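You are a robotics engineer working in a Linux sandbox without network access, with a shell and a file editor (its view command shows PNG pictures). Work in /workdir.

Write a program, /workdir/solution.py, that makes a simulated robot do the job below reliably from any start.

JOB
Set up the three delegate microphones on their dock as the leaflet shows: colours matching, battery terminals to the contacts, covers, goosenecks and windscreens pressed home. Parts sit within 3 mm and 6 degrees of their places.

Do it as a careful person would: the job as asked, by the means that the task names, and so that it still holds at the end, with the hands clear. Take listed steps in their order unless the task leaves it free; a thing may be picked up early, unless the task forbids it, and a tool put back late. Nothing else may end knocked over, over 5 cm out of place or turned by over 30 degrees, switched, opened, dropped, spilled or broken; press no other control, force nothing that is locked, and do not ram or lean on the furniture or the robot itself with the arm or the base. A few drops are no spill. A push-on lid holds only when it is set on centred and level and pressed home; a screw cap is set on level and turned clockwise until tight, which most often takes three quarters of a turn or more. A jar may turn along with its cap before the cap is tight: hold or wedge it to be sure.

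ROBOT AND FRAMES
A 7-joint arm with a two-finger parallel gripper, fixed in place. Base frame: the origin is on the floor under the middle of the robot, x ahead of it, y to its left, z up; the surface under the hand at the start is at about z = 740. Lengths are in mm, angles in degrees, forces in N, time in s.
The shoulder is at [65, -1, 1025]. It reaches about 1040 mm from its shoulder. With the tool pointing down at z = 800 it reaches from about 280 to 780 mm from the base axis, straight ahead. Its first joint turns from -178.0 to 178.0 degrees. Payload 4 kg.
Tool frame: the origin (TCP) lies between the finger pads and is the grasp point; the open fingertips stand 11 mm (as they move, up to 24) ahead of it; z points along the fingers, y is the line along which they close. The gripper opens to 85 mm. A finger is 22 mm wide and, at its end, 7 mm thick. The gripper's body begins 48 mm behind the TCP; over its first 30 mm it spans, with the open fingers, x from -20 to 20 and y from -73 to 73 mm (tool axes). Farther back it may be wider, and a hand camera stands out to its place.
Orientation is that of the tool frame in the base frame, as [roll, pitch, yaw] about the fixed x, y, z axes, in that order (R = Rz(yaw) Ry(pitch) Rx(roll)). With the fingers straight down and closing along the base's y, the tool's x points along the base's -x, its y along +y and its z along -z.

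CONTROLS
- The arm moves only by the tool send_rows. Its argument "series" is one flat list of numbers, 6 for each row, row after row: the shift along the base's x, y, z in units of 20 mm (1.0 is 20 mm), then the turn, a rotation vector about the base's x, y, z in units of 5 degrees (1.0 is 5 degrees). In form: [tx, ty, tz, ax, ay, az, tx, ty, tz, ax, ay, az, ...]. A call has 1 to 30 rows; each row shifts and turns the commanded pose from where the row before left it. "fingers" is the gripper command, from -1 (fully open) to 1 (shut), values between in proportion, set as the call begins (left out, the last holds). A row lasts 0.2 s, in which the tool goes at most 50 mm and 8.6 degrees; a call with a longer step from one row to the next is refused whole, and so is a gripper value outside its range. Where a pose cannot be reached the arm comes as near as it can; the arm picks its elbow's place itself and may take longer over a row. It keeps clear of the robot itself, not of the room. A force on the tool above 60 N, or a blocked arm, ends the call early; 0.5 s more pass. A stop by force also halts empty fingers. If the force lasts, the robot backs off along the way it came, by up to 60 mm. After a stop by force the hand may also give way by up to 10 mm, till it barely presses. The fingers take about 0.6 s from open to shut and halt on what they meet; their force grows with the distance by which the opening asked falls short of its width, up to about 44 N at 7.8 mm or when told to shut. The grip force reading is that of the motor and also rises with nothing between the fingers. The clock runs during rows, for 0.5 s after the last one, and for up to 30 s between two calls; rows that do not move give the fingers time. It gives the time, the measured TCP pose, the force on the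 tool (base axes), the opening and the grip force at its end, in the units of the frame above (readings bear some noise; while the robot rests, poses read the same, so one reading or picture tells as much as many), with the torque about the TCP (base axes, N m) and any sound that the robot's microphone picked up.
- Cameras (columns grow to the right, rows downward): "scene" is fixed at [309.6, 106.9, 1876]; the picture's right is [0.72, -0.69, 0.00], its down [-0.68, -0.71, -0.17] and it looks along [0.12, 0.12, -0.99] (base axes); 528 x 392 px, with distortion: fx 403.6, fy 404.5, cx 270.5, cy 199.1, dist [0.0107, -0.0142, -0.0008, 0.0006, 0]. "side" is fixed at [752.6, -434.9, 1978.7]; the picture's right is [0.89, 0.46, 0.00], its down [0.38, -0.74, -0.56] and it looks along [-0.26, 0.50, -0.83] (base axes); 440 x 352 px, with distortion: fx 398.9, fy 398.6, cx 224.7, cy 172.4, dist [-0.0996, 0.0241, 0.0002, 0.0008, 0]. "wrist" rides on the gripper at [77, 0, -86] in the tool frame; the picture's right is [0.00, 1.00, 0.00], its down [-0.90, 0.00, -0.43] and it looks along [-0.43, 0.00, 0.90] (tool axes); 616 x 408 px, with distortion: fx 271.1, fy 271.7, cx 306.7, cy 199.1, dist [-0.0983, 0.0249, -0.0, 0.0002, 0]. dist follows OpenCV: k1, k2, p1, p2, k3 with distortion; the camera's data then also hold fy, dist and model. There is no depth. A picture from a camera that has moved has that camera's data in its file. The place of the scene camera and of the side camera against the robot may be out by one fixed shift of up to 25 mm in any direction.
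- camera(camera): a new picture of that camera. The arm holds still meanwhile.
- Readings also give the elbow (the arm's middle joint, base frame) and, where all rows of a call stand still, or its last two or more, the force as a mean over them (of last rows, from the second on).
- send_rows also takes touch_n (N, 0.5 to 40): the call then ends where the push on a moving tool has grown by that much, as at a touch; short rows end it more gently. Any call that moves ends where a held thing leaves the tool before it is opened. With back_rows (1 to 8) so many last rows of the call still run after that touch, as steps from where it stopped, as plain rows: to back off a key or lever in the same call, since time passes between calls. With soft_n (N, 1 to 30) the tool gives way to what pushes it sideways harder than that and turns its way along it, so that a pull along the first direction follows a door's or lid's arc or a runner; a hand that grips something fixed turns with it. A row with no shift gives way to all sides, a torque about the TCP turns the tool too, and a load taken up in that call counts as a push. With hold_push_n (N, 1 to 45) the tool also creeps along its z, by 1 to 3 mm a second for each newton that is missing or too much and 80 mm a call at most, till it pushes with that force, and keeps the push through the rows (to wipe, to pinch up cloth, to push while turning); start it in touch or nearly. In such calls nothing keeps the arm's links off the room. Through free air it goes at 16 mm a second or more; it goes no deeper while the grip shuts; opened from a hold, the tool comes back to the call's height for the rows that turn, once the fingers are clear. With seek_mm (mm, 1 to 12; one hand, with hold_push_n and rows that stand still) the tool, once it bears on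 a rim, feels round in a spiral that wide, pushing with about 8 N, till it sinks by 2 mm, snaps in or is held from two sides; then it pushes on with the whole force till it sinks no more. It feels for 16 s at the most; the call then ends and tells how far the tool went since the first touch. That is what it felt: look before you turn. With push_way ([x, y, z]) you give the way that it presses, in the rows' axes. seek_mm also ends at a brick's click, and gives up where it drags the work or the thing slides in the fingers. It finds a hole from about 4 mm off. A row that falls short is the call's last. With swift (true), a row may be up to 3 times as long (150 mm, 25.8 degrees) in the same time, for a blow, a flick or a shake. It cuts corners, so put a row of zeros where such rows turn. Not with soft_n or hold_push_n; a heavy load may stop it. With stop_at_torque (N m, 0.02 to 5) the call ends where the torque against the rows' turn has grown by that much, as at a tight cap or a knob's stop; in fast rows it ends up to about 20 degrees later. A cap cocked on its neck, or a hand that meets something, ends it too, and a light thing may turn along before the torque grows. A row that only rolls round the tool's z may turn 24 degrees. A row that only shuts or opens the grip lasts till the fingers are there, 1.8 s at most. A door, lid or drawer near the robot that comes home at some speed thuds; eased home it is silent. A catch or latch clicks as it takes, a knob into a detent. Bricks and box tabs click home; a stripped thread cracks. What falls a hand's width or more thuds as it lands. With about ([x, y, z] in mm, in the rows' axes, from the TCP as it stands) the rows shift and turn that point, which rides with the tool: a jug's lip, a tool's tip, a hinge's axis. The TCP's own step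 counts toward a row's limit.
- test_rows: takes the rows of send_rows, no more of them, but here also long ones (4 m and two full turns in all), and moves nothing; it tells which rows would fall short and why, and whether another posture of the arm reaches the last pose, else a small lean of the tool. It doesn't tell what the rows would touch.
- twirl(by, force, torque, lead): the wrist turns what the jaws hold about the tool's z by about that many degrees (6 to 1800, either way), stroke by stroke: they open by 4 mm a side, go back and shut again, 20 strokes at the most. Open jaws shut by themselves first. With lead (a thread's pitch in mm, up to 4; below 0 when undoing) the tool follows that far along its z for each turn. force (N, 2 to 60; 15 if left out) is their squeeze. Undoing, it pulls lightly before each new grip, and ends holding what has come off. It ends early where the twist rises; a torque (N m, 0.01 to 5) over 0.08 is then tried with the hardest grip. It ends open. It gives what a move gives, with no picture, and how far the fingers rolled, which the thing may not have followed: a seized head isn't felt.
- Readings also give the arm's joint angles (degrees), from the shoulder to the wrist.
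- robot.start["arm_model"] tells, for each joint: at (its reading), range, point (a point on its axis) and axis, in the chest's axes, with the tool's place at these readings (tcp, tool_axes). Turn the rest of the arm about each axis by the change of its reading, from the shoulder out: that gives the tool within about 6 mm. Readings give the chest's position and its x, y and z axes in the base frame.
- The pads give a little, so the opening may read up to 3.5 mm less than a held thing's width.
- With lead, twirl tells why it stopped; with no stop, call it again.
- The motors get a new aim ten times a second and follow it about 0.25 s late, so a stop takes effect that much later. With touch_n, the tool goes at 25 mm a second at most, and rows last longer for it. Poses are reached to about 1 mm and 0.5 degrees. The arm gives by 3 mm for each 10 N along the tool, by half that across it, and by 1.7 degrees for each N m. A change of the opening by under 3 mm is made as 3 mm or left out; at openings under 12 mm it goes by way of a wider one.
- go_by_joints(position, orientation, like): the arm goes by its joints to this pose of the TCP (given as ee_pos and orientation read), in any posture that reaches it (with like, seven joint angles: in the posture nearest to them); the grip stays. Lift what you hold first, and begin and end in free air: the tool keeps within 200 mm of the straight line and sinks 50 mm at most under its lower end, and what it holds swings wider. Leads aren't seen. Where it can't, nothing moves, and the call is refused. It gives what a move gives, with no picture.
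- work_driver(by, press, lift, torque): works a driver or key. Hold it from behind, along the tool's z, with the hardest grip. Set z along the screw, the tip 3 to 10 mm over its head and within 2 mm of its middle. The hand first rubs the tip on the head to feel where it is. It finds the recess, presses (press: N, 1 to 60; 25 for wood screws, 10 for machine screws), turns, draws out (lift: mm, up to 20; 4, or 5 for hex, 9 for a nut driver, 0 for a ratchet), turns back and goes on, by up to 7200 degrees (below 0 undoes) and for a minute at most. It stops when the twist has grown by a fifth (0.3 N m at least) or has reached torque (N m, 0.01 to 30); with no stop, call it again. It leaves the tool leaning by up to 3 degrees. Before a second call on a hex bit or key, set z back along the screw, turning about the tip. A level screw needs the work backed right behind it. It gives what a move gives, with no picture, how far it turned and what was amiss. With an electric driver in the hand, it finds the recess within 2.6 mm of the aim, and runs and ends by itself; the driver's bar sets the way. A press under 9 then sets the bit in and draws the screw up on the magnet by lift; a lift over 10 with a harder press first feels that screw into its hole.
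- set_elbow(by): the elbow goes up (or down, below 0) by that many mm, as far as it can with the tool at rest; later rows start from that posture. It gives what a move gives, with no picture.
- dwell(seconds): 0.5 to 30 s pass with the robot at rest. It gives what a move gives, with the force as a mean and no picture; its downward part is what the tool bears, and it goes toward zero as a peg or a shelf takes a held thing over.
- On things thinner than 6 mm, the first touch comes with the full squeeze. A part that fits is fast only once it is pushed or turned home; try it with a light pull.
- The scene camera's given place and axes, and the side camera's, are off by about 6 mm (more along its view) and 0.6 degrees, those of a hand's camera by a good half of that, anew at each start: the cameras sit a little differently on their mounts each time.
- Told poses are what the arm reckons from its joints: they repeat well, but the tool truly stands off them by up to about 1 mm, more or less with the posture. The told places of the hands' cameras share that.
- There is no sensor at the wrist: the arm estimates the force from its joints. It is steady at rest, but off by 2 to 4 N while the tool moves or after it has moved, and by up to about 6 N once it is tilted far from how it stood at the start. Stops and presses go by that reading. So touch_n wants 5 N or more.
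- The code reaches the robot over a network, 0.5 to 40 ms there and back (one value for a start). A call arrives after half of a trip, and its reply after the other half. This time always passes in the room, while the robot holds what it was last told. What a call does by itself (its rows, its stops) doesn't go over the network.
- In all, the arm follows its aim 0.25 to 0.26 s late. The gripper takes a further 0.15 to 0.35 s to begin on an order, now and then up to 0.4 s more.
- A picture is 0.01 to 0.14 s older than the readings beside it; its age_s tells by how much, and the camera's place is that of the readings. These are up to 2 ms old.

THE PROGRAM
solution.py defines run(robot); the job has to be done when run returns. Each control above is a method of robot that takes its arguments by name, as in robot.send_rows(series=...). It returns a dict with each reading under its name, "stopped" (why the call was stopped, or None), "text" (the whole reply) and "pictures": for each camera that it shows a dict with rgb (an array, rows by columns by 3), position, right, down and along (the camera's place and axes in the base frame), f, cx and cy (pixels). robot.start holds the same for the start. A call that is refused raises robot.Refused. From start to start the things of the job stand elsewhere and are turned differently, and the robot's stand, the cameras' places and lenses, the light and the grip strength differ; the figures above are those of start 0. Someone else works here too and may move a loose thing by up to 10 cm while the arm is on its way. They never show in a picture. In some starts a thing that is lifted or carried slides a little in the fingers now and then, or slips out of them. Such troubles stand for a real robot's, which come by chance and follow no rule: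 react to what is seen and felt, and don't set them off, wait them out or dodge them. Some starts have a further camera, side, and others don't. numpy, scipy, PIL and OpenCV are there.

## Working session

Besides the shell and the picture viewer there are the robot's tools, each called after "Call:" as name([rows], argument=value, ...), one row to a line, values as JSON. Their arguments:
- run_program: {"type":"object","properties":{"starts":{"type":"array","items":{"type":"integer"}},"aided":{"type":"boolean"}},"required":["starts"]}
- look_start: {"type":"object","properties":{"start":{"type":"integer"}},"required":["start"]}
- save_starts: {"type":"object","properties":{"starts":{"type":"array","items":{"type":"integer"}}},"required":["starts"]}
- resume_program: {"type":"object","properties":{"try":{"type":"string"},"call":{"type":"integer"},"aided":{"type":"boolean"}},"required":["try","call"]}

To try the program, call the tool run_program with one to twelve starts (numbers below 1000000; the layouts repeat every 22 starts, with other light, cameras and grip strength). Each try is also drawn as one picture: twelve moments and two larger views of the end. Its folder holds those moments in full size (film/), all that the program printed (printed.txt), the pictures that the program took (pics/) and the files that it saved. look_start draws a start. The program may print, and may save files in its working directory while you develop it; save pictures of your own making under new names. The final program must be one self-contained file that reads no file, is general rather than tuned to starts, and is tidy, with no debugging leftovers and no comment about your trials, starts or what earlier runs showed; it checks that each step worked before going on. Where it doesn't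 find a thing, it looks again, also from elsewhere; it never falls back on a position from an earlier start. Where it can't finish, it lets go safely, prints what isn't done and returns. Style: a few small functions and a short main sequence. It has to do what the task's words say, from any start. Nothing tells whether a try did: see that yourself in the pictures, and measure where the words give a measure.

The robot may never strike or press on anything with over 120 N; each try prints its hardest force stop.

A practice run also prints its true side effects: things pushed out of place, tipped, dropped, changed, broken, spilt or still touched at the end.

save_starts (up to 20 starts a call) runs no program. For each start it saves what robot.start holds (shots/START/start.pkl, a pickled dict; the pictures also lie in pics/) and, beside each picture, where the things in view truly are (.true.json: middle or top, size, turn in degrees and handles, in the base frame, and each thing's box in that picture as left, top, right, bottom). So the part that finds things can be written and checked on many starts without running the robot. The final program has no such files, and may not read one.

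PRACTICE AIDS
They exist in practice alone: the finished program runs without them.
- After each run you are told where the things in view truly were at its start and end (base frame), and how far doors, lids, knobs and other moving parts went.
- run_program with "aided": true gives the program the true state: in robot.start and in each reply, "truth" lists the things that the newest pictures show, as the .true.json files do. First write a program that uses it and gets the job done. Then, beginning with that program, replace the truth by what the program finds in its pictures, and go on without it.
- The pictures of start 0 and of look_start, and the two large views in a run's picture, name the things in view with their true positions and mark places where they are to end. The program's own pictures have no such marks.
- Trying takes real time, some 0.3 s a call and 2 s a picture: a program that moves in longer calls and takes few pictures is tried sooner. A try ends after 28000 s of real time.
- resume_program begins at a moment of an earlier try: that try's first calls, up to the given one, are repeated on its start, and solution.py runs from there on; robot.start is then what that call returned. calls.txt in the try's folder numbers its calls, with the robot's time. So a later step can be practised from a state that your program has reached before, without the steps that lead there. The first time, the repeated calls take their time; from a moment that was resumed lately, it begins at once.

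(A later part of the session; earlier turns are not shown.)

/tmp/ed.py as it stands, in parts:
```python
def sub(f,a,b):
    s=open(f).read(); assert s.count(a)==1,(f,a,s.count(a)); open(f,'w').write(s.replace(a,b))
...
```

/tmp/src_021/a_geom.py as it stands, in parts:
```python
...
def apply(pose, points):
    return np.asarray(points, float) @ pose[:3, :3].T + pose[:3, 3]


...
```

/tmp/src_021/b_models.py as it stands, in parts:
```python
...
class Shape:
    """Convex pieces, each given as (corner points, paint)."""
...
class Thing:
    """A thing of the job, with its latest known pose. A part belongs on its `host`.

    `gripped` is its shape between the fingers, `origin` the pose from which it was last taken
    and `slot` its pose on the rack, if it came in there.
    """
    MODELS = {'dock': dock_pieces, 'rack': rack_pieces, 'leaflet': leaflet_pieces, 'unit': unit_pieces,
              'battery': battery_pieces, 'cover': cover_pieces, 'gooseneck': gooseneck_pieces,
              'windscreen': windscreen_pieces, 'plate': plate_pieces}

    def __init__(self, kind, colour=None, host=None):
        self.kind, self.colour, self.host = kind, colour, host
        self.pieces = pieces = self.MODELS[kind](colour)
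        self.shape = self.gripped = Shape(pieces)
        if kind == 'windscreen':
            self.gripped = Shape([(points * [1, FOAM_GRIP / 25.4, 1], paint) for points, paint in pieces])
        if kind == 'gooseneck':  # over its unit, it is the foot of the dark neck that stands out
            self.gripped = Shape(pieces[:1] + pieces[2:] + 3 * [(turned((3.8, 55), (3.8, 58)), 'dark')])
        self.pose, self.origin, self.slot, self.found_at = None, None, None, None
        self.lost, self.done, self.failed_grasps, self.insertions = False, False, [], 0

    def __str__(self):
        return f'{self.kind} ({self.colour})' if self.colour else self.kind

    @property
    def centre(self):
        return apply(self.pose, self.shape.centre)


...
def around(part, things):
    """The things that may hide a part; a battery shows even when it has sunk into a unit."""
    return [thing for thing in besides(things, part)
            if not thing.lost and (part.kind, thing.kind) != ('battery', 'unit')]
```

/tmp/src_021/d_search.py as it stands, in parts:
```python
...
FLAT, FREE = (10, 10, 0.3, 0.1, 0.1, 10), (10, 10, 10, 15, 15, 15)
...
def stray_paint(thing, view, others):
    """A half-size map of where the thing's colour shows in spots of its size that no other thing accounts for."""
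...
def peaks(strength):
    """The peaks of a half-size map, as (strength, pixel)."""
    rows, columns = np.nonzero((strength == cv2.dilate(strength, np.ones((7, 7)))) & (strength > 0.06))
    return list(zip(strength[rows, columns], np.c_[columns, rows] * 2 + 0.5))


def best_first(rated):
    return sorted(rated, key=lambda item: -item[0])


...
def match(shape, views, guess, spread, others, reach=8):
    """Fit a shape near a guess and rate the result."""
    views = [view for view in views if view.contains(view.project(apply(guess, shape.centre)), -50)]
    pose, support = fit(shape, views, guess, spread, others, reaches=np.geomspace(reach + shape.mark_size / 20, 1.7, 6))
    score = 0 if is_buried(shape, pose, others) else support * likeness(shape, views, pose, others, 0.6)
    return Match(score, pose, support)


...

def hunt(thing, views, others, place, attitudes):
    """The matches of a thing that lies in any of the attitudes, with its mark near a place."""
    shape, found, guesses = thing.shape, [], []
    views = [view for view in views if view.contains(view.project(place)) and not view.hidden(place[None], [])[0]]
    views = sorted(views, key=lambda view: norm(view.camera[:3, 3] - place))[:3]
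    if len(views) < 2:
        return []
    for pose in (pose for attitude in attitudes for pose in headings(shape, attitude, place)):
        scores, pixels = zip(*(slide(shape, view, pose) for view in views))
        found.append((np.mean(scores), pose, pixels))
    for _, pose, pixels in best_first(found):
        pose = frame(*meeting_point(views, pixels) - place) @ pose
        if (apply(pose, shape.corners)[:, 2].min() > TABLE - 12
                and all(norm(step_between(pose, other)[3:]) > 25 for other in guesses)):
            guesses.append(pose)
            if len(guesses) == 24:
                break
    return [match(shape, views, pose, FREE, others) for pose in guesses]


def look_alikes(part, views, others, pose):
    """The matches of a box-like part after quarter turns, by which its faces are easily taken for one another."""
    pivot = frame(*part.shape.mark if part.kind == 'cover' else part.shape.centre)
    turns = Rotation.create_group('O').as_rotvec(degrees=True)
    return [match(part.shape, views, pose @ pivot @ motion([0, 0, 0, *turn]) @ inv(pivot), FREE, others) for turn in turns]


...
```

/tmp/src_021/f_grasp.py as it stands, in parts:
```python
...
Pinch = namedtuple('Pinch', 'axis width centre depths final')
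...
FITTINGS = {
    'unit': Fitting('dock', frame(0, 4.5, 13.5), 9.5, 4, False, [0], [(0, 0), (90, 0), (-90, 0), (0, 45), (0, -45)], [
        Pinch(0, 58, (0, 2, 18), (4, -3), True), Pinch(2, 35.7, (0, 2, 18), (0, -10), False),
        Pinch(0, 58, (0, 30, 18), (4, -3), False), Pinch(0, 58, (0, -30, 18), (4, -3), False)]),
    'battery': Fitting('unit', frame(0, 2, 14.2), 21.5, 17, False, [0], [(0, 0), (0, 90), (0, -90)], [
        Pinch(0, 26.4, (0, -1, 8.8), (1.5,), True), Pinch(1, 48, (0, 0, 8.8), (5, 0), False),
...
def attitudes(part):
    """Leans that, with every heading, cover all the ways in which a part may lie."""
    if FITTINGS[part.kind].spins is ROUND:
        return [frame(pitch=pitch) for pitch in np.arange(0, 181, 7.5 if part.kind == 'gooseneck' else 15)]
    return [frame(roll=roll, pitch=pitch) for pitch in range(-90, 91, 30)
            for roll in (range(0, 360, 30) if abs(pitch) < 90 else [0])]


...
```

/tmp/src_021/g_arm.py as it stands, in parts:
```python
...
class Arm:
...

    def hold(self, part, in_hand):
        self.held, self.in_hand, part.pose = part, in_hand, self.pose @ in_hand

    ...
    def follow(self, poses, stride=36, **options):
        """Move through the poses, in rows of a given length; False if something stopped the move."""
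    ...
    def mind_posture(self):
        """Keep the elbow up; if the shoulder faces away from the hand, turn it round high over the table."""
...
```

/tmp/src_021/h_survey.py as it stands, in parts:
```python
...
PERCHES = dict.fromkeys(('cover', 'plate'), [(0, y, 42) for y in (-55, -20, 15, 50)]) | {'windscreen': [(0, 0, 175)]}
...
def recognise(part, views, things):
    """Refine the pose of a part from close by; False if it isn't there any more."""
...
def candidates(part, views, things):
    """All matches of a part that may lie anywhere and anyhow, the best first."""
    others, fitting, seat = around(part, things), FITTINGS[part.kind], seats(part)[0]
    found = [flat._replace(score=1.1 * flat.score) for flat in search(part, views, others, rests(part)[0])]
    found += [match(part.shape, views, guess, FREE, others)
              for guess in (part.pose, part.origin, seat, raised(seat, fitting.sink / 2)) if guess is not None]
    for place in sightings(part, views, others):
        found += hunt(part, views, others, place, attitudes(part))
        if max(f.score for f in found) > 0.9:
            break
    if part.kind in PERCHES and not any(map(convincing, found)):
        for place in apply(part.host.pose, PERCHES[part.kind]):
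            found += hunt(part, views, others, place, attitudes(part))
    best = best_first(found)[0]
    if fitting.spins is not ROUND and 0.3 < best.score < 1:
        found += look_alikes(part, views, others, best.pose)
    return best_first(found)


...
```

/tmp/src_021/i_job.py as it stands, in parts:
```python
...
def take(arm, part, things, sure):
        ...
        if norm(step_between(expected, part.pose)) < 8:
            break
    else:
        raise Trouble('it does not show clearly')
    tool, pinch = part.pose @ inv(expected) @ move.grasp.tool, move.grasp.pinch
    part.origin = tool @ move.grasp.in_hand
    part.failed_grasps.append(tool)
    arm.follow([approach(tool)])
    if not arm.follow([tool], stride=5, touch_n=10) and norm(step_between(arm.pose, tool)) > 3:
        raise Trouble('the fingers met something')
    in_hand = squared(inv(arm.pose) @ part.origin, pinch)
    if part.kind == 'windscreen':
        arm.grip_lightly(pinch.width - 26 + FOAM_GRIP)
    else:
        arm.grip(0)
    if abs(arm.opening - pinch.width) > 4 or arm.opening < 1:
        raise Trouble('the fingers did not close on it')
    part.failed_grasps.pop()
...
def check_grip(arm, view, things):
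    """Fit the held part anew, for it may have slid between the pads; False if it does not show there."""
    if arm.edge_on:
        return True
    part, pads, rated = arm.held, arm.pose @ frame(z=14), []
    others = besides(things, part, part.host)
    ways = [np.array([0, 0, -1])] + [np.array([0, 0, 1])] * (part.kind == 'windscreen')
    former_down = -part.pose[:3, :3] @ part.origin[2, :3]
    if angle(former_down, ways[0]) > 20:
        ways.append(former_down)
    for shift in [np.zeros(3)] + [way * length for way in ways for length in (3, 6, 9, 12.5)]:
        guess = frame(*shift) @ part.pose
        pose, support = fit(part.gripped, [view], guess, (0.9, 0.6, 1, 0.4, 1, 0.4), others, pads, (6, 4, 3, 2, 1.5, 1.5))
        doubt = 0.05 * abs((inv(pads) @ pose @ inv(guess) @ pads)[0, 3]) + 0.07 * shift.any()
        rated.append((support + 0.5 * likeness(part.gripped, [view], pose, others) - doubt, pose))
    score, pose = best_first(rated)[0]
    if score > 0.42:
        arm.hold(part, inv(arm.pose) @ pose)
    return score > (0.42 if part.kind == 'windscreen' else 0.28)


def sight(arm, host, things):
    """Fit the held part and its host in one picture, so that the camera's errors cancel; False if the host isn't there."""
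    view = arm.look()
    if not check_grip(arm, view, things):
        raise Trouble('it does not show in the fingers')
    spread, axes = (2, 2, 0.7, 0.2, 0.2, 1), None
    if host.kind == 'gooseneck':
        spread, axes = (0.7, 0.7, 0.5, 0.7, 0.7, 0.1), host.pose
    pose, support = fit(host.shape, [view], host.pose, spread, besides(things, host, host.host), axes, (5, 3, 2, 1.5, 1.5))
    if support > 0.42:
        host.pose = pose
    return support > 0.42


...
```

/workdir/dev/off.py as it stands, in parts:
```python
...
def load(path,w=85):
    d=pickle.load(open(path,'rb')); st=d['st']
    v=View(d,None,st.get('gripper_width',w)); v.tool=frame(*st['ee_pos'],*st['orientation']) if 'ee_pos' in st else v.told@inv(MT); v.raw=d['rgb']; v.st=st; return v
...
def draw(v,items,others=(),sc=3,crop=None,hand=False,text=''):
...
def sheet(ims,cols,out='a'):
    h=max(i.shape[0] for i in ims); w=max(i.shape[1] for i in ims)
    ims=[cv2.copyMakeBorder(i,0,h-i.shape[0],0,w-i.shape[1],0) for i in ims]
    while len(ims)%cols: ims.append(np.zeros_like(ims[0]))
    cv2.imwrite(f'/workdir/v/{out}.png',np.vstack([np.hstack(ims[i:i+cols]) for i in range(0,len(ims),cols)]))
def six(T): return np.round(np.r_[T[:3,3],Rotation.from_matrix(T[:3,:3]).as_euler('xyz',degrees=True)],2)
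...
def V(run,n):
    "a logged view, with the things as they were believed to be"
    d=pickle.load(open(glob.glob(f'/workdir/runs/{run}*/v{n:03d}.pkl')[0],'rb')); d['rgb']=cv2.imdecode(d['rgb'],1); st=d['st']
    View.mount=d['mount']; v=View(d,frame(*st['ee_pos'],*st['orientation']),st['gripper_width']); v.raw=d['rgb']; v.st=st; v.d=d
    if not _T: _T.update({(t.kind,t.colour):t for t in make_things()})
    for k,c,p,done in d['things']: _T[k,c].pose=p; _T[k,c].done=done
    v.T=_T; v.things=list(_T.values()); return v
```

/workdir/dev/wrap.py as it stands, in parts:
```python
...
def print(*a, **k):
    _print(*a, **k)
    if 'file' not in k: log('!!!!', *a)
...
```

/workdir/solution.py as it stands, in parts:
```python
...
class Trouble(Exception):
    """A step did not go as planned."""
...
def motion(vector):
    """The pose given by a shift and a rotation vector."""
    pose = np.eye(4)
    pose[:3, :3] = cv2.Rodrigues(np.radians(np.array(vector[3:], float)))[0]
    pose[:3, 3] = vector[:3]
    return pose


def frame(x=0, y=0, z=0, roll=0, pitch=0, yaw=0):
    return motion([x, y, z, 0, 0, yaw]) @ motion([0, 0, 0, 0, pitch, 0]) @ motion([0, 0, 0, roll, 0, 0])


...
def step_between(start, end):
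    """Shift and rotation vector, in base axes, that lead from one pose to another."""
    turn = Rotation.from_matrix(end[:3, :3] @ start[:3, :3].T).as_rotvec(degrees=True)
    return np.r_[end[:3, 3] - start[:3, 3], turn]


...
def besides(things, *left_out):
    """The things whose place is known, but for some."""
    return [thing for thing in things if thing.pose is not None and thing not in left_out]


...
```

View /workdir/runs/022_start46/film.png

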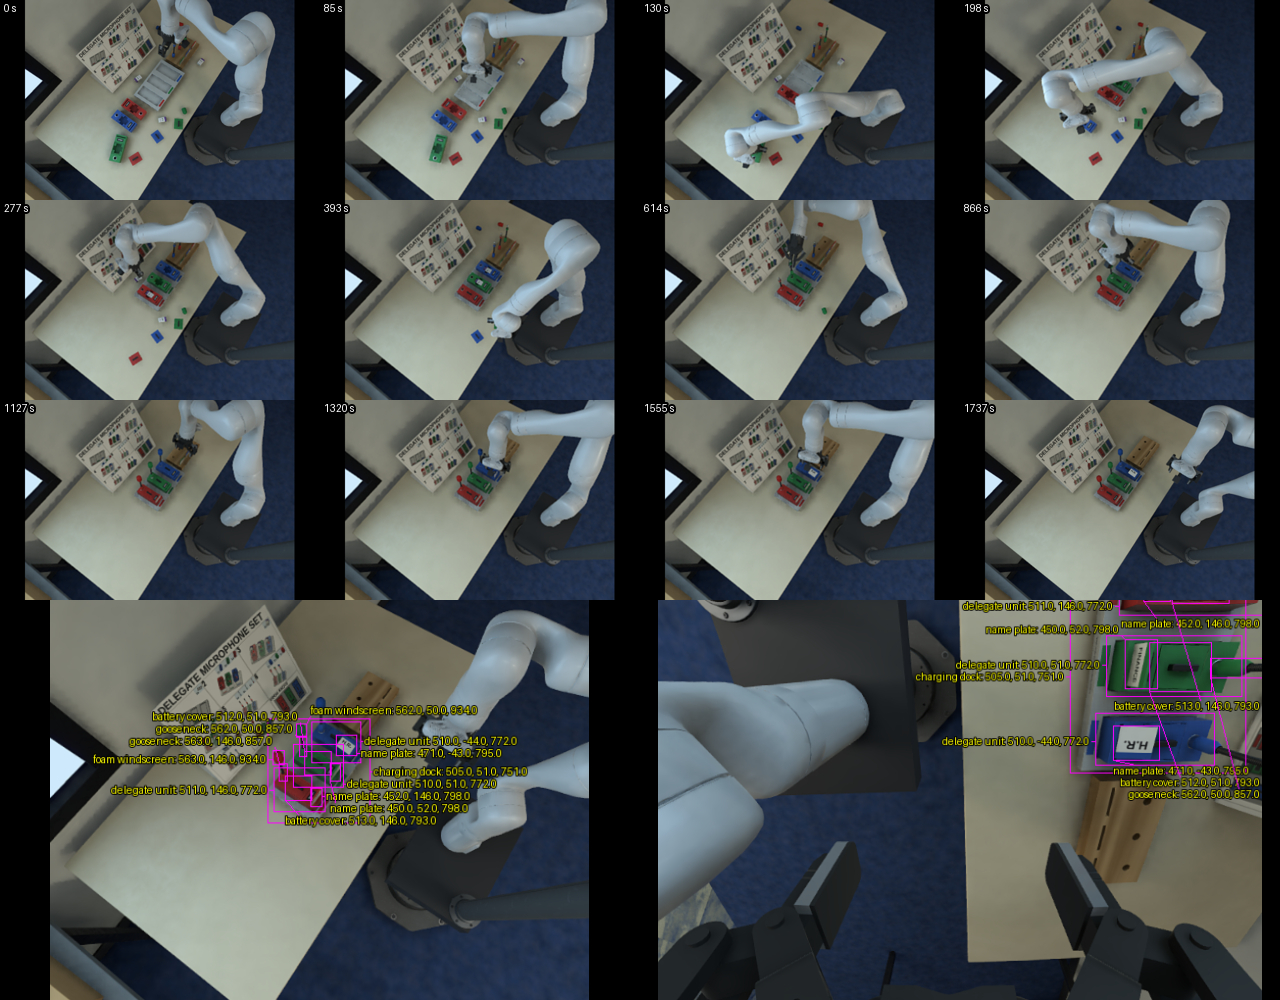

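```bash
cd /workdir && cat dev/off.py && ls dev && sed -n 1,40p dev/c1.py
```

```text
# offline helpers: load the program's parts and saved pictures
import glob,pickle,sys,time
exec(''.join(open(f).read() for f in sorted(glob.glob('/workdir/src/*.py'))))
MT=np.eye(4); MT[:3,:3]=np.array([[0,1,0],[-.9023,0,-.4311],[-.4311,0,.9023]]).T; MT[:3,3]=[76.9,0,-86.7]
def load(path,w=85):
    d=pickle.load(open(path,'rb')); st=d['st']
    v=View(d,None,st.get('gripper_width',w)); v.tool=frame(*st['ee_pos'],*st['orientation']) if 'ee_pos' in st else v.told@inv(MT); v.raw=d['rgb']; v.st=st; return v
def L(run,name,w=85): return load(glob.glob(f'/workdir/runs/{run}/x_{name}.pkl')[0],w)
def draw(v,items,others=(),sc=3,crop=None,hand=False,text=''):
    im=cv2.resize(v.raw[...,::-1],None,fx=sc,fy=sc,interpolation=cv2.INTER_CUBIC)
    allp=[]
    for th,pose in items:
        line=outline(th.shape,v,inv(v.camera)@pose,[o for o in others if o is not th])
        for p,pa in zip(line.pixels,line.paints):
            q=np.round((p+.5)*sc-.5).astype(int); cv2.circle(im,(int(q[0]),int(q[1])),1 if sc>2 else 0,(0,255,255) if pa<8 else (255,255,0),-1)
        allp.append(line.pixels)
    if hand:
        g=np.mgrid[0:v.size[1]:1,0:v.size[0]:1][::-1].reshape(2,-1).T
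        flat=cv2.undistortPoints(((g-v.middle)/v.focal).reshape(-1,1,2),np.eye(3),v.lens)[:,0]
        P=apply(v.camera,np.c_[flat,np.ones(len(flat))]*400)
        m=v.hidden(P,[]).reshape(v.size[1],v.size[0]).astype('u1')
        cs,_=cv2.findContours(cv2.resize(m,None,fx=sc,fy=sc,interpolation=0),cv2.RETR_LIST,cv2.CHAIN_APPROX_NONE); cv2.drawContours(im,cs,-1,(0,0,255),1)
    if crop:
        p=np.concatenate(allp); c=((p.min(0)+p.max(0))/2 if len(p) else v.middle)*sc; c=np.clip(c,crop/2,np.array(im.shape[1::-1])-crop/2).astype(int)
        im=im[c[1]-crop//2:c[1]+crop//2,c[0]-crop//2:c[0]+crop//2].copy()
    cv2.putText(im,text,(4,14),0,.5,(255,255,255),3); cv2.putText(im,text,(4,14),0,.5,(0,0,0),1)
    return im
def sheet(ims,cols,out='a'):
    h=max(i.shape[0] for i in ims); w=max(i.shape[1] for i in ims)
    ims=[cv2.copyMakeBorder(i,0,h-i.shape[0],0,w-i.shape[1],0) for i in ims]
    while len(ims)%cols: ims.append(np.zeros_like(ims[0]))
    cv2.imwrite(f'/workdir/v/{out}.png',np.vstack([np.hstack(ims[i:i+cols]) for i in range(0,len(ims),cols)]))
def six(T): return np.round(np.r_[T[:3,3],Rotation.from_matrix(T[:3,:3]).as_euler('xyz',degrees=True)],2)
np.set_printoptions(suppress=True,linewidth=200,precision=2)
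def ortho(v,T,w,h,s,text=''):
    "rectified picture of the plane z=0 of frame T, w x h mm, s px/mm, with 5 mm ticks"
    g=np.mgrid[0:int(h*s),0:int(w*s)].astype(float); P=np.stack([(g[1]+.5)/s-w/2,h/2-(g[0]+.5)/s,0*g[0]],-1)
    uv=v.project(apply(T,P)).astype('f4'); im=cv2.remap(np.ascontiguousarray(v.raw[...,::-1]),uv,None,cv2.INTER_CUBIC)
    for k in range(-40,41):
        c=(0,0,255) if k==0 else (0,255,255); l=12 if k%2==0 else 6; x=int((w/2+5*k)*s); y=int((h/2+5*k)*s)
        cv2.line(im,(x,0),(x,l),c); cv2.line(im,(0,y),(l,y),c); cv2.line(im,(x,im.shape[0]),(x,im.shape[0]-l),c); cv2.line(im,(im.shape[1],y),(im.shape[1]-l,y),c)
    cv2.putText(im,text,(14,26),0,.5,(255,255,255),1); return im
_T={}
def V(run,n):
    "a logged view, with the things as they were believed to be"
    d=pickle.load(open(glob.glob(f'/workdir/runs/{run}*/v{n:03d}.pkl')[0],'rb')); d['rgb']=cv2.imdecode(d['rgb'],1); st=d['st']
    View.mount=d['mount']; v=View(d,frame(*st['ee_pos'],*st['orientation']),st['gripper_width']); v.raw=d['rgb']; v.st=st; v.d=d
    if not _T: _T.update({(t.kind,t.colour):t for t in make_things()})
    for k,c,p,done in d['things']: _T[k,c].pose=p; _T[k,c].done=done
    v.T=_T; v.things=list(_T.values()); return v
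Q.pkl
b1.py
b2.py
b3.py
base0.py
c1.py
cal.pkl
core0.py
d1.py
d2.py
d3.py
dims.py
drop.py
e1.py
e2.py
e3.py
e4.py
e5.py
g2.py
g3.py
goon.py
gr.py
gv.py
h1.py
h2.py
h3.py
h4.py
inv0.pkl
inv1.pkl
inv10.pkl
inv11.pkl
inv12.pkl
inv13.pkl
inv14.pkl
inv15.pkl
inv16.pkl
inv17.pkl
inv18.pkl
inv19.pkl
inv2.pkl
inv20.pkl
inv21.pkl
inv3.pkl
inv4.pkl
inv5.pkl
inv6.pkl
inv7.pkl
inv8.pkl
inv9.pkl
k1.py
k2.py
lg.py
m1.py
m2.py
m3.py
m4.py
meas.py
mont.py
off.py
only_gp.py
ov.sh
p1.py
p2.py
p3.py
rect.py
slide.py
slips.py
state.py
sv.py
t1.py
t10.py
t11.py
t12.py
t2.py
t3.py
t4.py
t5.py
t6.py
t7.py
t8.py
t9.py
tr.py
wrap.py
ws.py
# candidates on logged relocation views
exec(open('dev/off.py').read())
for a in sys.argv[1:]:
    run,n,k,c=a.split(':'); vs=[V(run,int(n)+i) for i in range(3)]; v=vs[-1]; p=v.T[k,c]; t0=time.time()
    for t in v.things: t.lost=t is p; t.origin=None; t.slot=1 if t.kind in RACK_SEATS and not t.done and t is not p else None
    p.origin=p.pose
    for st in (v.things[0],v.things[2]):
        if norm((st.centre-p.centre)[:2])<150: old=st.pose; track(st,vs,v.things); print('  track',st,step_between(old,st.pose))
    f=candidates(p,vs,v.things); settle(p,f[0].pose,vs,v.things)
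    print(a,['%.2f/%.2f %s'%(m.score,m.support,six(m.pose).round()) for m in f[:2]],'settled',six(p.pose).round(),'seat',seat_under(p) is not None,'%.0fs'%(time.time()-t0),flush=True)
```

```bash
cd /workdir && cat > dev/u1.py <<'E'
exec(open('dev/off.py').read())
ims=[]
for n in (110,111,112,114,115,116,123,124,125):
    v=V('022_start46',n); p=v.T['plate','blue']
    im=draw(v,[(v.T['unit','blue'],v.T['unit','blue'].pose)],v.things,sc=3,crop=420,text=str(n)); ims.append(im)
sheet(ims,3)
E
OMP_NUM_THREADS=1 python dev/u1.py
```

```text
(no output)
```

View /workdir/v/a.png

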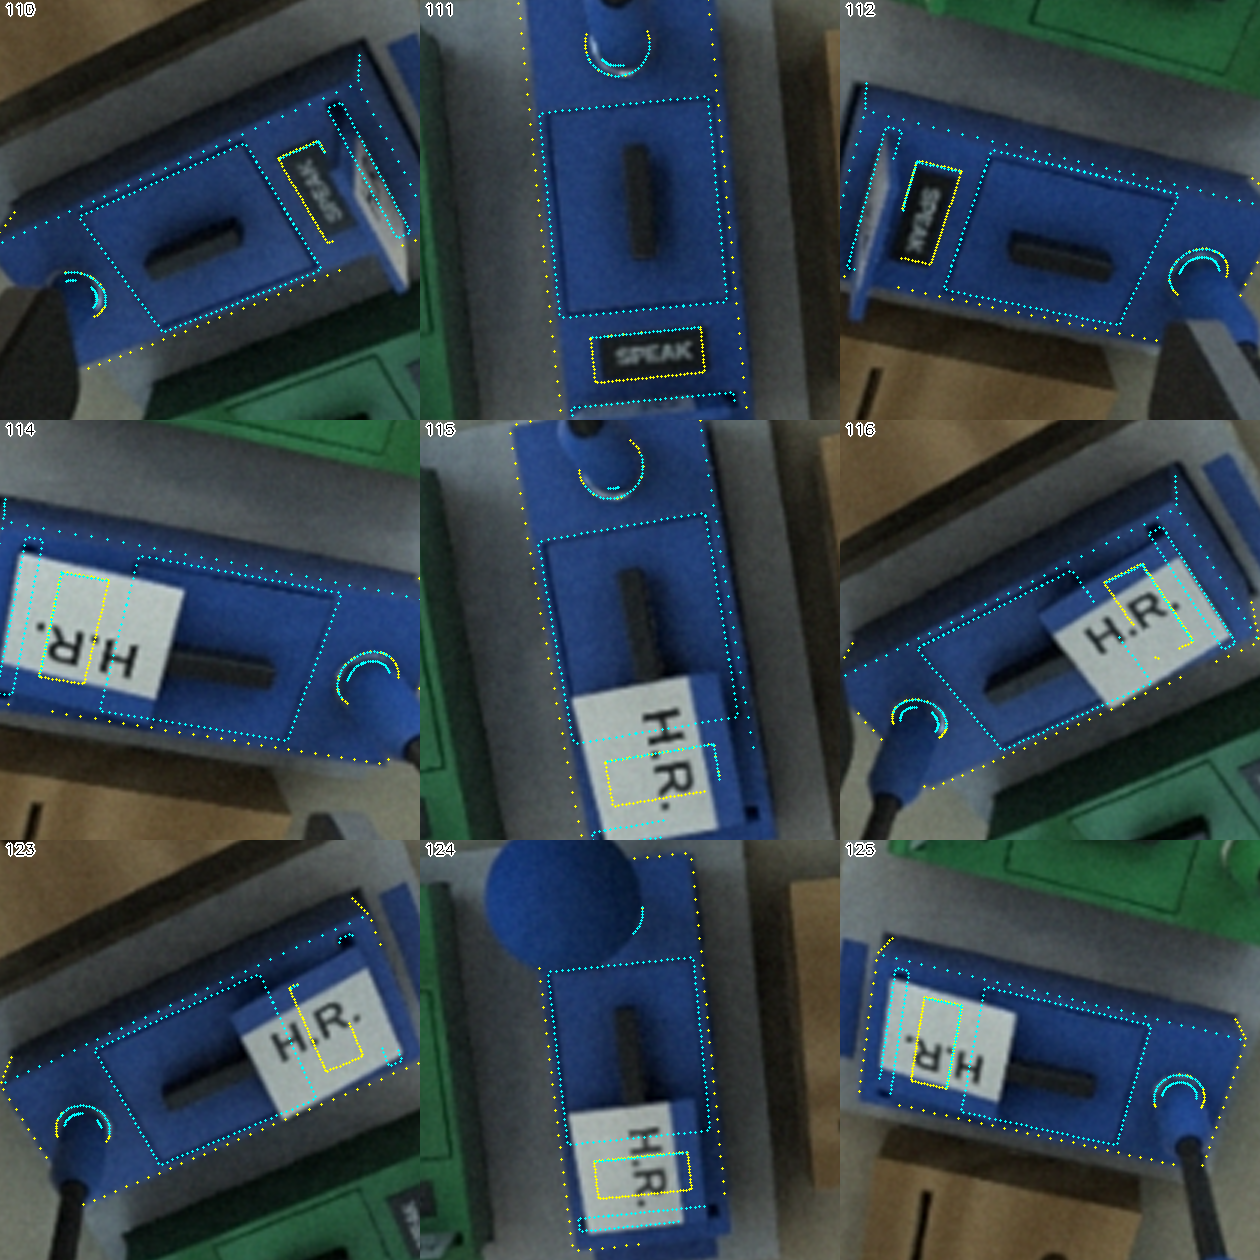

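```bash
cd /workdir && cat > dev/u2.py <<'E'
exec(open('dev/off.py').read())
ims=[]
for n in (110,114,123):
    vs=[V('022_start46',n+i) for i in range(3)]; v=vs[-1]; p=v.T['plate','blue']
    for t in v.things: t.lost=t is p
    others=around(p,v.things)
    for name,pieces in (('own',p.pieces),('both',[(p.pieces[1][0],'pale'),p.pieces[0]]),('bothS',[p.pieces[0],(p.pieces[1][0],'pale')])):
        q=copy.copy(p); q.shape=Shape(pieces); t0=time.time()
        f=best_first(m for place in apply(p.host.pose,PERCHES['plate']) for m in hunt(q,vs,others,place,attitudes(p)))
        print(n,name,['%.2f/%.2f %s'%(m.score,m.support,six(m.pose).round()) for m in f[:4]],'%.0fs'%(time.time()-t0),flush=True)
        if name=='both': ims+=[draw(w,[(p,f[0].pose)],others,sc=3,crop=300,text=f'{n} {name}') for w in vs]
sheet(ims,3)
E
OMP_NUM_THREADS=1 OPENBLAS_NUM_THREADS=1 python dev/u2.py
```

```text
110 own ['0.39/0.51 [505. -21. 796.  29.   0.  -1.]', '0.38/0.49 [507. -21. 796. -29.   0. 179.]', '0.36/0.36 [468. -48. 793. -26.   4.  88.]', '0.35/0.41 [ 478.  -76.  851. -122.   -0.   -1.]'] 35s
110 both ['0.47/0.57 [ 452.  -47.  793. -148.   -7.   90.]', '0.41/0.53 [452. -46. 792. 148.   6. -90.]', '0.38/0.49 [467. -43. 765. -93. -21.  91.]', '0.37/0.78 [463. -45. 781. 123.  -1. -90.]'] 34s
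110 bothS ['0.31/0.45 [ 418.  -38.  794.  -93.   84. -104.]', '0.30/0.41 [412. -41. 817.  89.   0.  89.]', '0.29/0.38 [420. -43. 845. 128.  -1.  90.]', '0.29/0.37 [430. -58. 776.  27.  48.  63.]'] 32s
114 own ['0.41/0.35 [ 556.   -5.  806. -113.  -63. -134.]', '0.40/0.47 [ 519.  -70.  793.   69.    0. -180.]', '0.38/0.36 [482. -35. 813. -95.  57.  83.]', '0.38/0.48 [516. -19. 792. -35.   4. 177.]'] 33s
114 both ['0.85/0.84 [472. -21. 793.  88. -11.   0.]', '0.85/0.84 [ 472.  -21.  793.  -88.   11. -180.]', '0.85/0.84 [472. -21. 793.  88. -10.   0.]', '0.85/0.84 [472. -21. 793.  88. -11.   0.]'] 33s
114 bothS ['0.84/0.84 [ 472.  -21.  793.  -88.   10. -180.]', '0.44/0.50 [483. -32. 796. 100.  -5. -90.]', '0.39/0.50 [ 480.  -21.  795.  -88.   10. -180.]', '0.37/0.50 [488. -25. 782.  65. -10.   0.]'] 32s
123 own ['0.66/0.84 [ 471.  -20.  793.  -88.   10. -180.]', '0.50/0.47 [592. -18. 789.  54.  61. -60.]', '0.49/0.46 [592. -18. 788. -54. -61. 120.]', '0.48/0.52 [459. -40. 786.  86. -35.  90.]'] 33s
123 both ['0.89/0.85 [471. -20. 794.  90. -12.   0.]', '0.89/0.85 [ 471.  -20.  794.  -90.   12. -180.]', '0.88/0.85 [ 471.  -20.  794.  -90.   12. -180.]', '0.88/0.85 [471. -20. 794.  90. -12.   0.]'] 33s
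123 bothS ['0.88/0.85 [471. -20. 793.  88. -11.   0.]', '0.85/0.81 [ 471.  -20.  795.  -91.   12. -180.]', '0.50/0.55 [482. -41. 781. -66.  61. 102.]', '0.47/0.53 [484. -44. 790. -93. -22.  89.]'] 33s
```

```bash
cd /workdir && cat > /tmp/e1.py <<'E'
exec(open('/tmp/ed.py').read())
sub('src/b_models.py','''    `gripped` is its shape between the fingers, `origin` the pose from which it was last taken
    and `slot` its pose on the rack, if it came in there.''','''    `gripped` is how it looks between the fingers and `perched` how it looks when it lies on its host.
    `origin` is the pose from which it was last taken and `slot` its pose on the rack, if it came in there.''')
sub('src/b_models.py',"self.shape = self.gripped = Shape(pieces)","self.shape = self.gripped = self.perched = Shape(pieces)")
sub('src/b_models.py',"        self.pose, self.origin, self.slot,","""        if kind == 'plate':  # on its unit, it is the white face that stands out
            self.perched = Shape([(pieces[1][0], 'pale'), pieces[0]])
        self.pose, self.origin, self.slot,""")
sub('src/d_search.py','''def hunt(thing, views, others, place, attitudes):
    """The matches of a thing that lies in any of the attitudes, with its mark near a place."""
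    shape, found, guesses = thing.shape, [], []''','''def hunt(shape, views, others, place, attitudes):
    """The matches of a shape that lies in any of the attitudes, with its mark near a place."""
    found, guesses = [], []''')
sub('src/h_survey.py','''        found += hunt(part, views, others, place, attitudes(part))
        if max''','''        found += hunt(part.shape, views, others, place, attitudes(part))
        if max''')
sub('src/h_survey.py','''            found += hunt(part, views, others, place, attitudes(part))
    best''','''            found += hunt(part.perched, views, others, place, attitudes(part))
    best''')
E
cat /tmp/ed.py | head -20; python /tmp/e1.py && grep -n "hunt(" src/*.py; python dev/lg.py 022_start44 'plate .blue' -s | cut -c1-200 | head -75
```

```text
def sub(f,a,b):
    s=open(f).read(); assert s.count(a)==1,(f,a,s.count(a)); open(f,'w').write(s.replace(a,b))
def func(f,name,new):
    import re
    s=open(f).read(); a=s.index('def '+name+'('); m=re.search(r'\n\n\n',s[a:]); b=a+m.start() if m else len(s)
    open(f,'w').write(s[:a]+new.strip('\n')+(s[b:] if m else '\n'))
src/d_search.py:126:def hunt(shape, views, others, place, attitudes):
src/h_survey.py:126:        found += hunt(part.shape, views, others, place, attitudes(part))
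src/h_survey.py:131:            found += hunt(part.perched, views, others, place, attitudes(part))
===== plate (blue) call 616 cpu 222
PLAN plate (blue) cost 8.5 rack axis 0 (0,0,32) open 68 tool [724.6,88.6,791,178.8,0,44.2] -> [690.7,54.9,788.6,-179.9,-87.5,43.7]
#617 n1 d[0,0,0] {f-0.60} p[457.8,210.7,888.9][179.9,-0.1,-75] F[0.4,1.1,-0.6] w68/0.2
#619 LOOK v105
RECOG plate (blue) True 0.71 moved [-0.4,-0.3,0,0,0,0]
#621 n14 d[0.7,-0.3,-65.1] {T10} p[724.2,88.5,791.6][178.8,0.1,44.1] F[-1,1.1,-0.2] w68/0.1
#622 n1 d[0,0,0] {f1} p[725.7,90.8,797.5][179,-0.3,44.2] F[-1.6,3.1,6.6] w0/31.2
!!!! plate (blue): the fingers did not close on it
#623 n1 d[0,0,0] {f0.74} p[725.5,90.5,798][179,-0.3,44.1] F[0.3,1.9,-0.1] w10.8/0
#625 n1 d[0,0,0] {f-1} p[723.7,88.8,856.8][178.8,0.1,44.1] F[-1,1.1,-1.5] w85.3/0.1
RELOCATE plate (blue) [701.6,65.7,770.3,87.4,1.2,134.1]
#627 LOOK v106
#629 LOOK v107
#631 LOOK v108
TRACK rack moved [-0.1,-1.3,0.3,0,0,0]
CAND plate (blue) ['1.24/0.87 [717,54,772,90,0,132]','1.24/0.87 [717,54,772,-90,0,-48]','1.18/0.83 [717,54,771,-88,-1,-48]'] cpu 234
RELOCATED True [716.8,54,772.3,90,0.2,132.1]
PLAN plate (blue) cost 7.4 STAGE axis 2 (0,0,22) open 64.2 tool [733.1,68.8,793.2,-180,0,-47.9] -> [600.1,25,762.4,180,0.2,30]
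#632 n1 d[0,0,0] {f-0.51} p[708,38.9,933.8][-179.9,0,-102.8] F[-0.2,1.8,0.2] w64.5/0
#634 LOOK v109
RECOG plate (blue) True 0.81 moved [0.1,0.1,0,0,0,0.4]
#636 n13 d[0,0.4,-64.6] {T10} p[732.4,69.5,792.2][-179.8,-0.1,-47.3] F[0.6,1.9,-1.9] w64.5/0
#637 n1 d[0,0,0] {f1} p[734.2,68.9,797.4][-179.7,0,-47.1] F[1.3,1.1,3.9] w0/30.8
!!!! plate (blue): the fingers did not close on it
#638 n1 d[0,0,0] {f0.74} p[734.3,68.8,797.9][-179.7,0,-47.1] F[1.1,1.6,-1.2] w10.8/0.1
#640 n1 d[0,0,0] {f-1} p[732.7,69.2,857.7][179.9,-0.2,-47.2] F[-0.3,0.9,-0.1] w85.3/0
RELOCATE plate (blue) [716.9,54.1,772.3,90,0.2,132.5]
#642 LOOK v110
#644 LOOK v111
#646 LOOK v112
TRACK rack moved [-0.1,0.1,0,0,0,0]
CAND plate (blue) ['1.21/0.84 [721,59,772,-91,0,-52]','1.21/0.84 [721,59,772,91,0,128]','1.21/0.83 [721,59,771,89,1,128]'] cpu 247
RELOCATED True [720.8,58.6,772.2,-90.7,-0.5,-52.5]
PLAN plate (blue) cost 7.9 STAGE axis 2 (0,0,22) open 64.2 tool [738.5,72.2,792.4,-179.3,0,127.5] -> [599.9,24.8,762.5,-179.3,0,-22.5]
#647 n1 d[0,0,0] {f-0.51} p[714.6,106.4,933.6][180,0.3,115.7] F[-0.6,1.3,-1.1] w64.5/0.1
#649 LOOK v113
RECOG plate (blue) True 0.72 moved [-0.4,-0.1,0,0,0,-0.3]
#651 n14 d[-0.8,0.3,-65.8] {T10} p[737.5,71.9,791.5][-179.1,0.2,127.1] F[0.1,1.6,0.3] w64.5/0
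#652 n1 d[0,0,0] {f1} p[737.3,72.3,793][-179.1,0.1,127.4] F[0.8,2,1.5] w44/40.2
PUTDOWN plate (blue) [608.5,45.4,742.4,-90.7,-0.5,157.5]
#655 n17 d[0,0,-24] {T8} p[600,24.6,763.1][-179.2,0,-22.6] F[0.1,-0.2,1.4] w44/40.9 STOP 17: the force on the tool changed by as much as was asked
FELT plate (blue) True off seat [85,-100.2,-33.1]
#656 n1 d[0,0,0] {f-0.29} p[600.1,24.5,763.1][-179.2,0,-22.6] F[0,-0.1,0.7] w55.6/0.1
PLAN plate (blue) cost 5.4 rack axis 0 (0,0,32) open 68 tool [595.4,13.3,764.4,-179.4,-32,67.2] -> [688.1,51.6,790.4,-180,58.7,-136.2]
#658 n1 d[0,0,0] {f-0.60} p[600.2,24.2,828.1][-179.2,0,-22.6] F[0.2,0.2,-0.9] w68.3/0.1
#660 LOOK v114
RECOG plate (blue) True 0.66 moved [-0.2,1.1,0,0,0,-0.5]
#662 n13 d[3.7,9.9,-61.5] {T10} p[595.5,15.4,764.3][-179.3,-32,66.5] F[-0.5,2.7,-2.6] w68.3/0
#663 n1 d[0,0,0] {f1} p[595.3,15.3,764.9][-179.2,-32,66.5] F[0,2.1,-2.6] w48.1/40.9
#667 LOOK v115
GRIP plate (blue) True score 1.11 sup 1.11 moved [0.6,0.3,0.9,-0.2,-0.1,-0.1]
HOST True moved [0.3,0.8,0.3,-0.1,0,0]
#669 LOOK v116
GRIP plate (blue) True score 1.22 sup 1.22 moved [0.4,-0.1,0.1,-0.1,0,0]
HOST True moved [0,-0.1,0.5,0,0,0]
BROUGHT miss [0.24,0.24,0.39,0.21,0.08,0.33]
#674 n13 d[0,0,-19.1] {T8} p[687.1,51.7,790.7][-179.8,59,-136.2] F[-1.4,0.7,-3.3] w48.1/40.8 STOP 13: the force on the tool changed by as much as was asked
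FELT plate (blue) True off seat [181.1,-78.1,-18.4]
#675 n1 d[0,0,0] {f-0.39} p[687.1,51.8,790.7][-179.5,58.5,-135.9] F[-0.1,2.8,-5.5] w59.7/0
PLAN plate (blue) cost 0.9 unit (blue) axis 0 (0,0,32) open 68 tool [702.5,65.8,805.7,179.9,-10,43.9] -> [521,143.5,825.8,179.8,-10.2,44.6]
#677 n1 d[0,0,0] {f-0.60} p[672.2,37.3,843.5][179.7,58.3,-136.6] F[1.3,2.7,-1.7] w68.3/0
#680 LOOK v117
RECOG plate (blue) True 0.89 moved [1.5,0.8,0,0,0,0.3]
#682 n13 d[2.5,2.1,-64.5] {T10} p[704,66.1,804.6][180,-10,44.4] F[0.7,0.7,-1.1] w68.3/0
#683 n1 d[0,0,0] {f1} p[703.9,66.1,804.8][180,-10,44.4] F[0.9,0.7,-0.9] w48.1/40.6
#686 LOOK v118
GRIP plate (blue) True score 1.02 sup 1.02 moved [0.1,-0.2,-0.3,-0.4,0.2,-0.3]
HOST True moved [0.1,-2.1,-0.6,0,0,0.4]
DROP plate (blue) seat
#687 n3 d[0.3,-2.5,-15] {f-0.41} p[521.5,140.7,843.9][179.7,-11,44.8] F[0.4,0.9,-2.5] w60.8/0.1
#689 n1 d[0,0,0] {f1} p[526.1,136.3,854.9][179.3,-11.8,44.8] F[0.4,-5.6,16.4] w3.5/37.9
!!!! plate (blue): forced drop
#690 n2 d[0,0,20] p[521.7,140.7,863.8][179.7,-11.1,45.1] F[-0.9,2.6,-1.2] w0/32.7 STOP 2: LEFT
!!!! plate (blue): it slipped in the fingers
#691 n1 d[0,0,0] {f0.74} p[521.7,140.8,863.8][179.7,-11.1,45.1] F[-0.9,2.5,-1.3] w10.8/0.1
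```

```bash
cd /workdir && python - <<'E'
import pickle,glob,numpy as np
rows=[]
for f in sorted(glob.glob('shots/*/start.pkl')):
    s=pickle.load(open(f,'rb'))
    rows.append([*s['chest position'],*np.ravel(s['chest axes']),*s['ee_pos'],*s['joint angles']])
r=np.array(rows); np.set_printoptions(suppress=True,linewidth=200,precision=1)
print(len(r)); print(r.min(0)); print(r.max(0))
E
awk 'length > 120 {print FILENAME": "FNR": "$0}' src/*.py; grep -n "#" src/*.py | grep -v -- "-----" | cut -c1-170
```

```text
66
[  -0.2   -0.2 1024.6    1.    -0.     0.     0.     1.     0.     0.     0.     1.    -4.3 -354.4  981.1  -58.2  -44.7  -95.9   68.   -38.    64.8 -156.3]
[   0.3    0.3 1025.1    1.     0.     0.     0.     1.     0.     0.     0.     1.   541.4  456.3 1091.4  124.5   44.    84.3   98.8   44.1   97.6  155.6]
src/d_search.py: 86:     for _, pixel, view in best_first((*peak, view) for view in views for peak in peaks(stray_paint(thing, view, others))):
src/d_search.py: 150:     return [match(part.shape, views, pose @ pivot @ motion([0, 0, 0, *turn]) @ inv(pivot), FREE, others) for turn in turns]
src/f_grasp.py: 19:         *(Pinch(axis, width, (0, y, 8.8), (4, -2), False) for axis, width in ((0, 26.4), (2, 17.6)) for y in (-16, -2, 12))]),
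src/f_grasp.py: 27:         *(Pinch(1, 7.8, (0, 0, z), (6, 3, 1.5), True) for z in (72, 91, 110)), Pinch(1, 12, (0, 0, 10), (6, 3), False)]),
src/f_grasp.py: 53:         if norm(step[:2]) < 3 and abs(step[2]) < FITTINGS[part.kind].entered and norm(step[3:5]) < 15 and abs(step[5]) < 11:
src/g_arm.py: 75:             if not self.follow(way) or norm(self.state['force']) > (22 if norm(step_between(self.pose, goal)) < 3 else 11):
src/h_survey.py: 166:         if other.host and not other.done and norm(other.centre - part.centre) < 130 and not recognise(other, views, things):
src/i_job.py: 61:         pose, support = fit(part.gripped, [view], guess, (0.9, 0.6, 1, 0.4, 1, 0.4), others, pads, (6, 4, 3, 2, 1.5, 1.5))
src/i_job.py: 71:     """Fit the held part and its host in one picture, so that the camera's errors cancel; False if the host isn't there."""
src/i_job.py: 78:     pose, support = fit(host.shape, [view], host.pose, spread, besides(things, host, host.host), axes, (5, 3, 2, 1.5, 1.5))
src/b_models.py:55:        self.probes = self.edges[:, 0] + np.outer(outward, [0, 0, 4])  # patches may be sunk
src/b_models.py:69:FOAM_GRIP = 24.0  # a tighter grip pinches the windscreen's hole
src/b_models.py:153:        if kind == 'gooseneck':  # over its unit, it is the foot of the dark neck that stands out
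src/b_models.py:155:        if kind == 'plate':  # on its unit, it is the white face that stands out
src/f_grasp.py:5:# A pinch closes along an axis of the part, about `centre`. The fingertips go below that by the first of
src/f_grasp.py:6:# `depths` that there is room for. A `final` pinch leaves the part free to go into its seat.
src/f_grasp.py:8:# A part sits at `seat` on its host, `sink` below the rim, and is past the rim once it is within `entered` of there.
src/f_grasp.py:9:# `spins` are the turns about z that look the same. `rests` are the (roll, pitch) at which it may be put down:
src/f_grasp.py:10:# the usual one, then those that serve to turn it over.
src/f_grasp.py:120:        return None  # the pads would meet a wider piece first
src/f_grasp.py:155:        return tool[2, 0] > 0  # from above, the windscreen covers the microphone
src/f_grasp.py:216:        if part.kind == 'plate' and home.cost > 6 and abs(pose[2, 2]) < 0.9:  # the rack serves to stand it up
src/h_survey.py:6:# Places on its host where a part may come to lie, and where its colour does not give it away.
src/i_job.py:131:    height = fitting.sink + (15 if arm.edge_on else 3)  # with room for a slide that can't be seen
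```

```bash
cd /workdir && cat > /tmp/e2.py <<'E'
exec(open('/tmp/ed.py').read())
sub('src/d_search.py','''    for _, pixel, view in best_first((*peak, view) for view in views for peak in peaks(stray_paint(thing, view, others))):
''','''    spots = [(*peak, view) for view in views for peak in peaks(stray_paint(thing, view, others))]
    for _, pixel, view in best_first(spots):
''')
sub('src/d_search.py','''    turns = Rotation.create_group('O').as_rotvec(degrees=True)
    return [match(part.shape, views, pose @ pivot @ motion([0, 0, 0, *turn]) @ inv(pivot), FREE, others) for turn in turns]''',
'''    turns = [motion([0, 0, 0, *turn]) for turn in Rotation.create_group('O').as_rotvec(degrees=True)]
    return [match(part.shape, views, pose @ pivot @ turn @ inv(pivot), FREE, others) for turn in turns]''')
sub('src/f_grasp.py','''        *(Pinch(axis, width, (0, y, 8.8), (4, -2), False) for axis, width in ((0, 26.4), (2, 17.6)) for y in (-16, -2, 12))]),''',
'''        *(Pinch(axis, width, (0, y, 8.8), (4, -2), False)
          for axis, width in ((0, 26.4), (2, 17.6)) for y in (-16, -2, 12))]),''')
sub('src/f_grasp.py','''for z in (72, 91, 110)), Pinch(1, 12, (0, 0, 10), (6, 3), False)]),''','''for z in (72, 91, 110)),
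        Pinch(1, 12, (0, 0, 10), (6, 3), False)]),''')
sub('src/f_grasp.py','''        if norm(step[:2]) < 3 and abs(step[2]) < FITTINGS[part.kind].entered and norm(step[3:5]) < 15 and abs(step[5]) < 11:
''','''        aligned = norm(step[:2]) < 3 and norm(step[3:5]) < 15 and abs(step[5]) < 11
        if aligned and abs(step[2]) < FITTINGS[part.kind].entered:
''')
sub('src/g_arm.py','''            if not self.follow(way) or norm(self.state['force']) > (22 if norm(step_between(self.pose, goal)) < 3 else 11):
                raise Trouble('the hand met something on its way')
            self.mind_posture()
            if norm(step_between(self.pose, goal)) < 3:
                return
''','''            if not self.follow(way) or norm(self.state['force']) > (22 if self.is_at(goal) else 11):
                raise Trouble('the hand met something on its way')
            self.mind_posture()
            if self.is_at(goal):
                return
''')
sub('src/g_arm.py','''    def hold(self, part, in_hand):''','''    def is_at(self, tool):
        return norm(step_between(self.pose, tool)) < 3

    def hold(self, part, in_hand):''')
sub('src/i_job.py','''and norm(step_between(arm.pose, tool)) > 3:
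        raise Trouble('the fingers met''','''and not arm.is_at(tool):
        raise Trouble('the fingers met''')
sub('src/h_survey.py','''        if other.host and not other.done and norm(other.centre - part.centre) < 130 and not recognise(other, views, things):
''','''        near = norm(other.centre - part.centre) < 130
        if near and other.host and not other.done and not recognise(other, views, things):
''')
sub('src/i_job.py','''    part, pads, rated = arm.held, arm.pose @ frame(z=14), []
    others = besides(things, part, part.host)
''','''    part, pads, rated = arm.held, arm.pose @ frame(z=14), []
    others, spread = besides(things, part, part.host), (0.9, 0.6, 1, 0.4, 1, 0.4)
''')
sub('src/i_job.py','''guess, (0.9, 0.6, 1, 0.4, 1, 0.4), others, pads''','''guess, spread, others, pads''')
sub('src/i_job.py','''    """Fit the held part and its host in one picture, so that the camera's errors cancel; False if the host isn't there."""''',
'''    """Fit the held part and its host in one picture, so that the camera's errors cancel; False if the host is gone."""''')
sub('src/i_job.py','''    spread, axes = (2, 2, 0.7, 0.2, 0.2, 1), None
''','''    others, spread, axes = besides(things, host, host.host), (2, 2, 0.7, 0.2, 0.2, 1), None
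''')
sub('src/i_job.py','''host.pose, spread, besides(things, host, host.host), axes,''','''host.pose, spread, others, axes,''')
E
python /tmp/e2.py && awk 'length > 120 {print FILENAME": "FNR": "$0}' src/*.py; ./mk.sh; python -m pyflakes solution.py 2>&1 | head; python -m pycodestyle --max-line-length=120 solution.py 2>&1 | head -5
python - <<'E'
import ast,re
s=open('/workdir/solution.py').read(); t=ast.parse(s)
names=[n.name for n in ast.walk(t) if isinstance(n,(ast.FunctionDef,ast.ClassDef))]+[x.id for n in t.body if isinstance(n,ast.Assign) for tg in n.targets for x in ast.walk(tg) if isinstance(x,ast.Name)]
print([n for n in names if len(re.findall(r'\b'+n+r'\b',s))<2])
print(sorted(((n.end_lineno-n.lineno+1,n.name) for n in ast.walk(t) if isinstance(n,ast.FunctionDef)),reverse=True)[:8])
E
```

```text
1573 solution.py
python3.13: No module named pyflakes
python3.13: No module named pycodestyle
['run', '__str__']
[(32, 'take'), (31, 'route'), (30, 'install'), (27, 'survey'), (27, 'adjust'), (23, 'relocate'), (23, 'plan'), (22, 'outline')]
```

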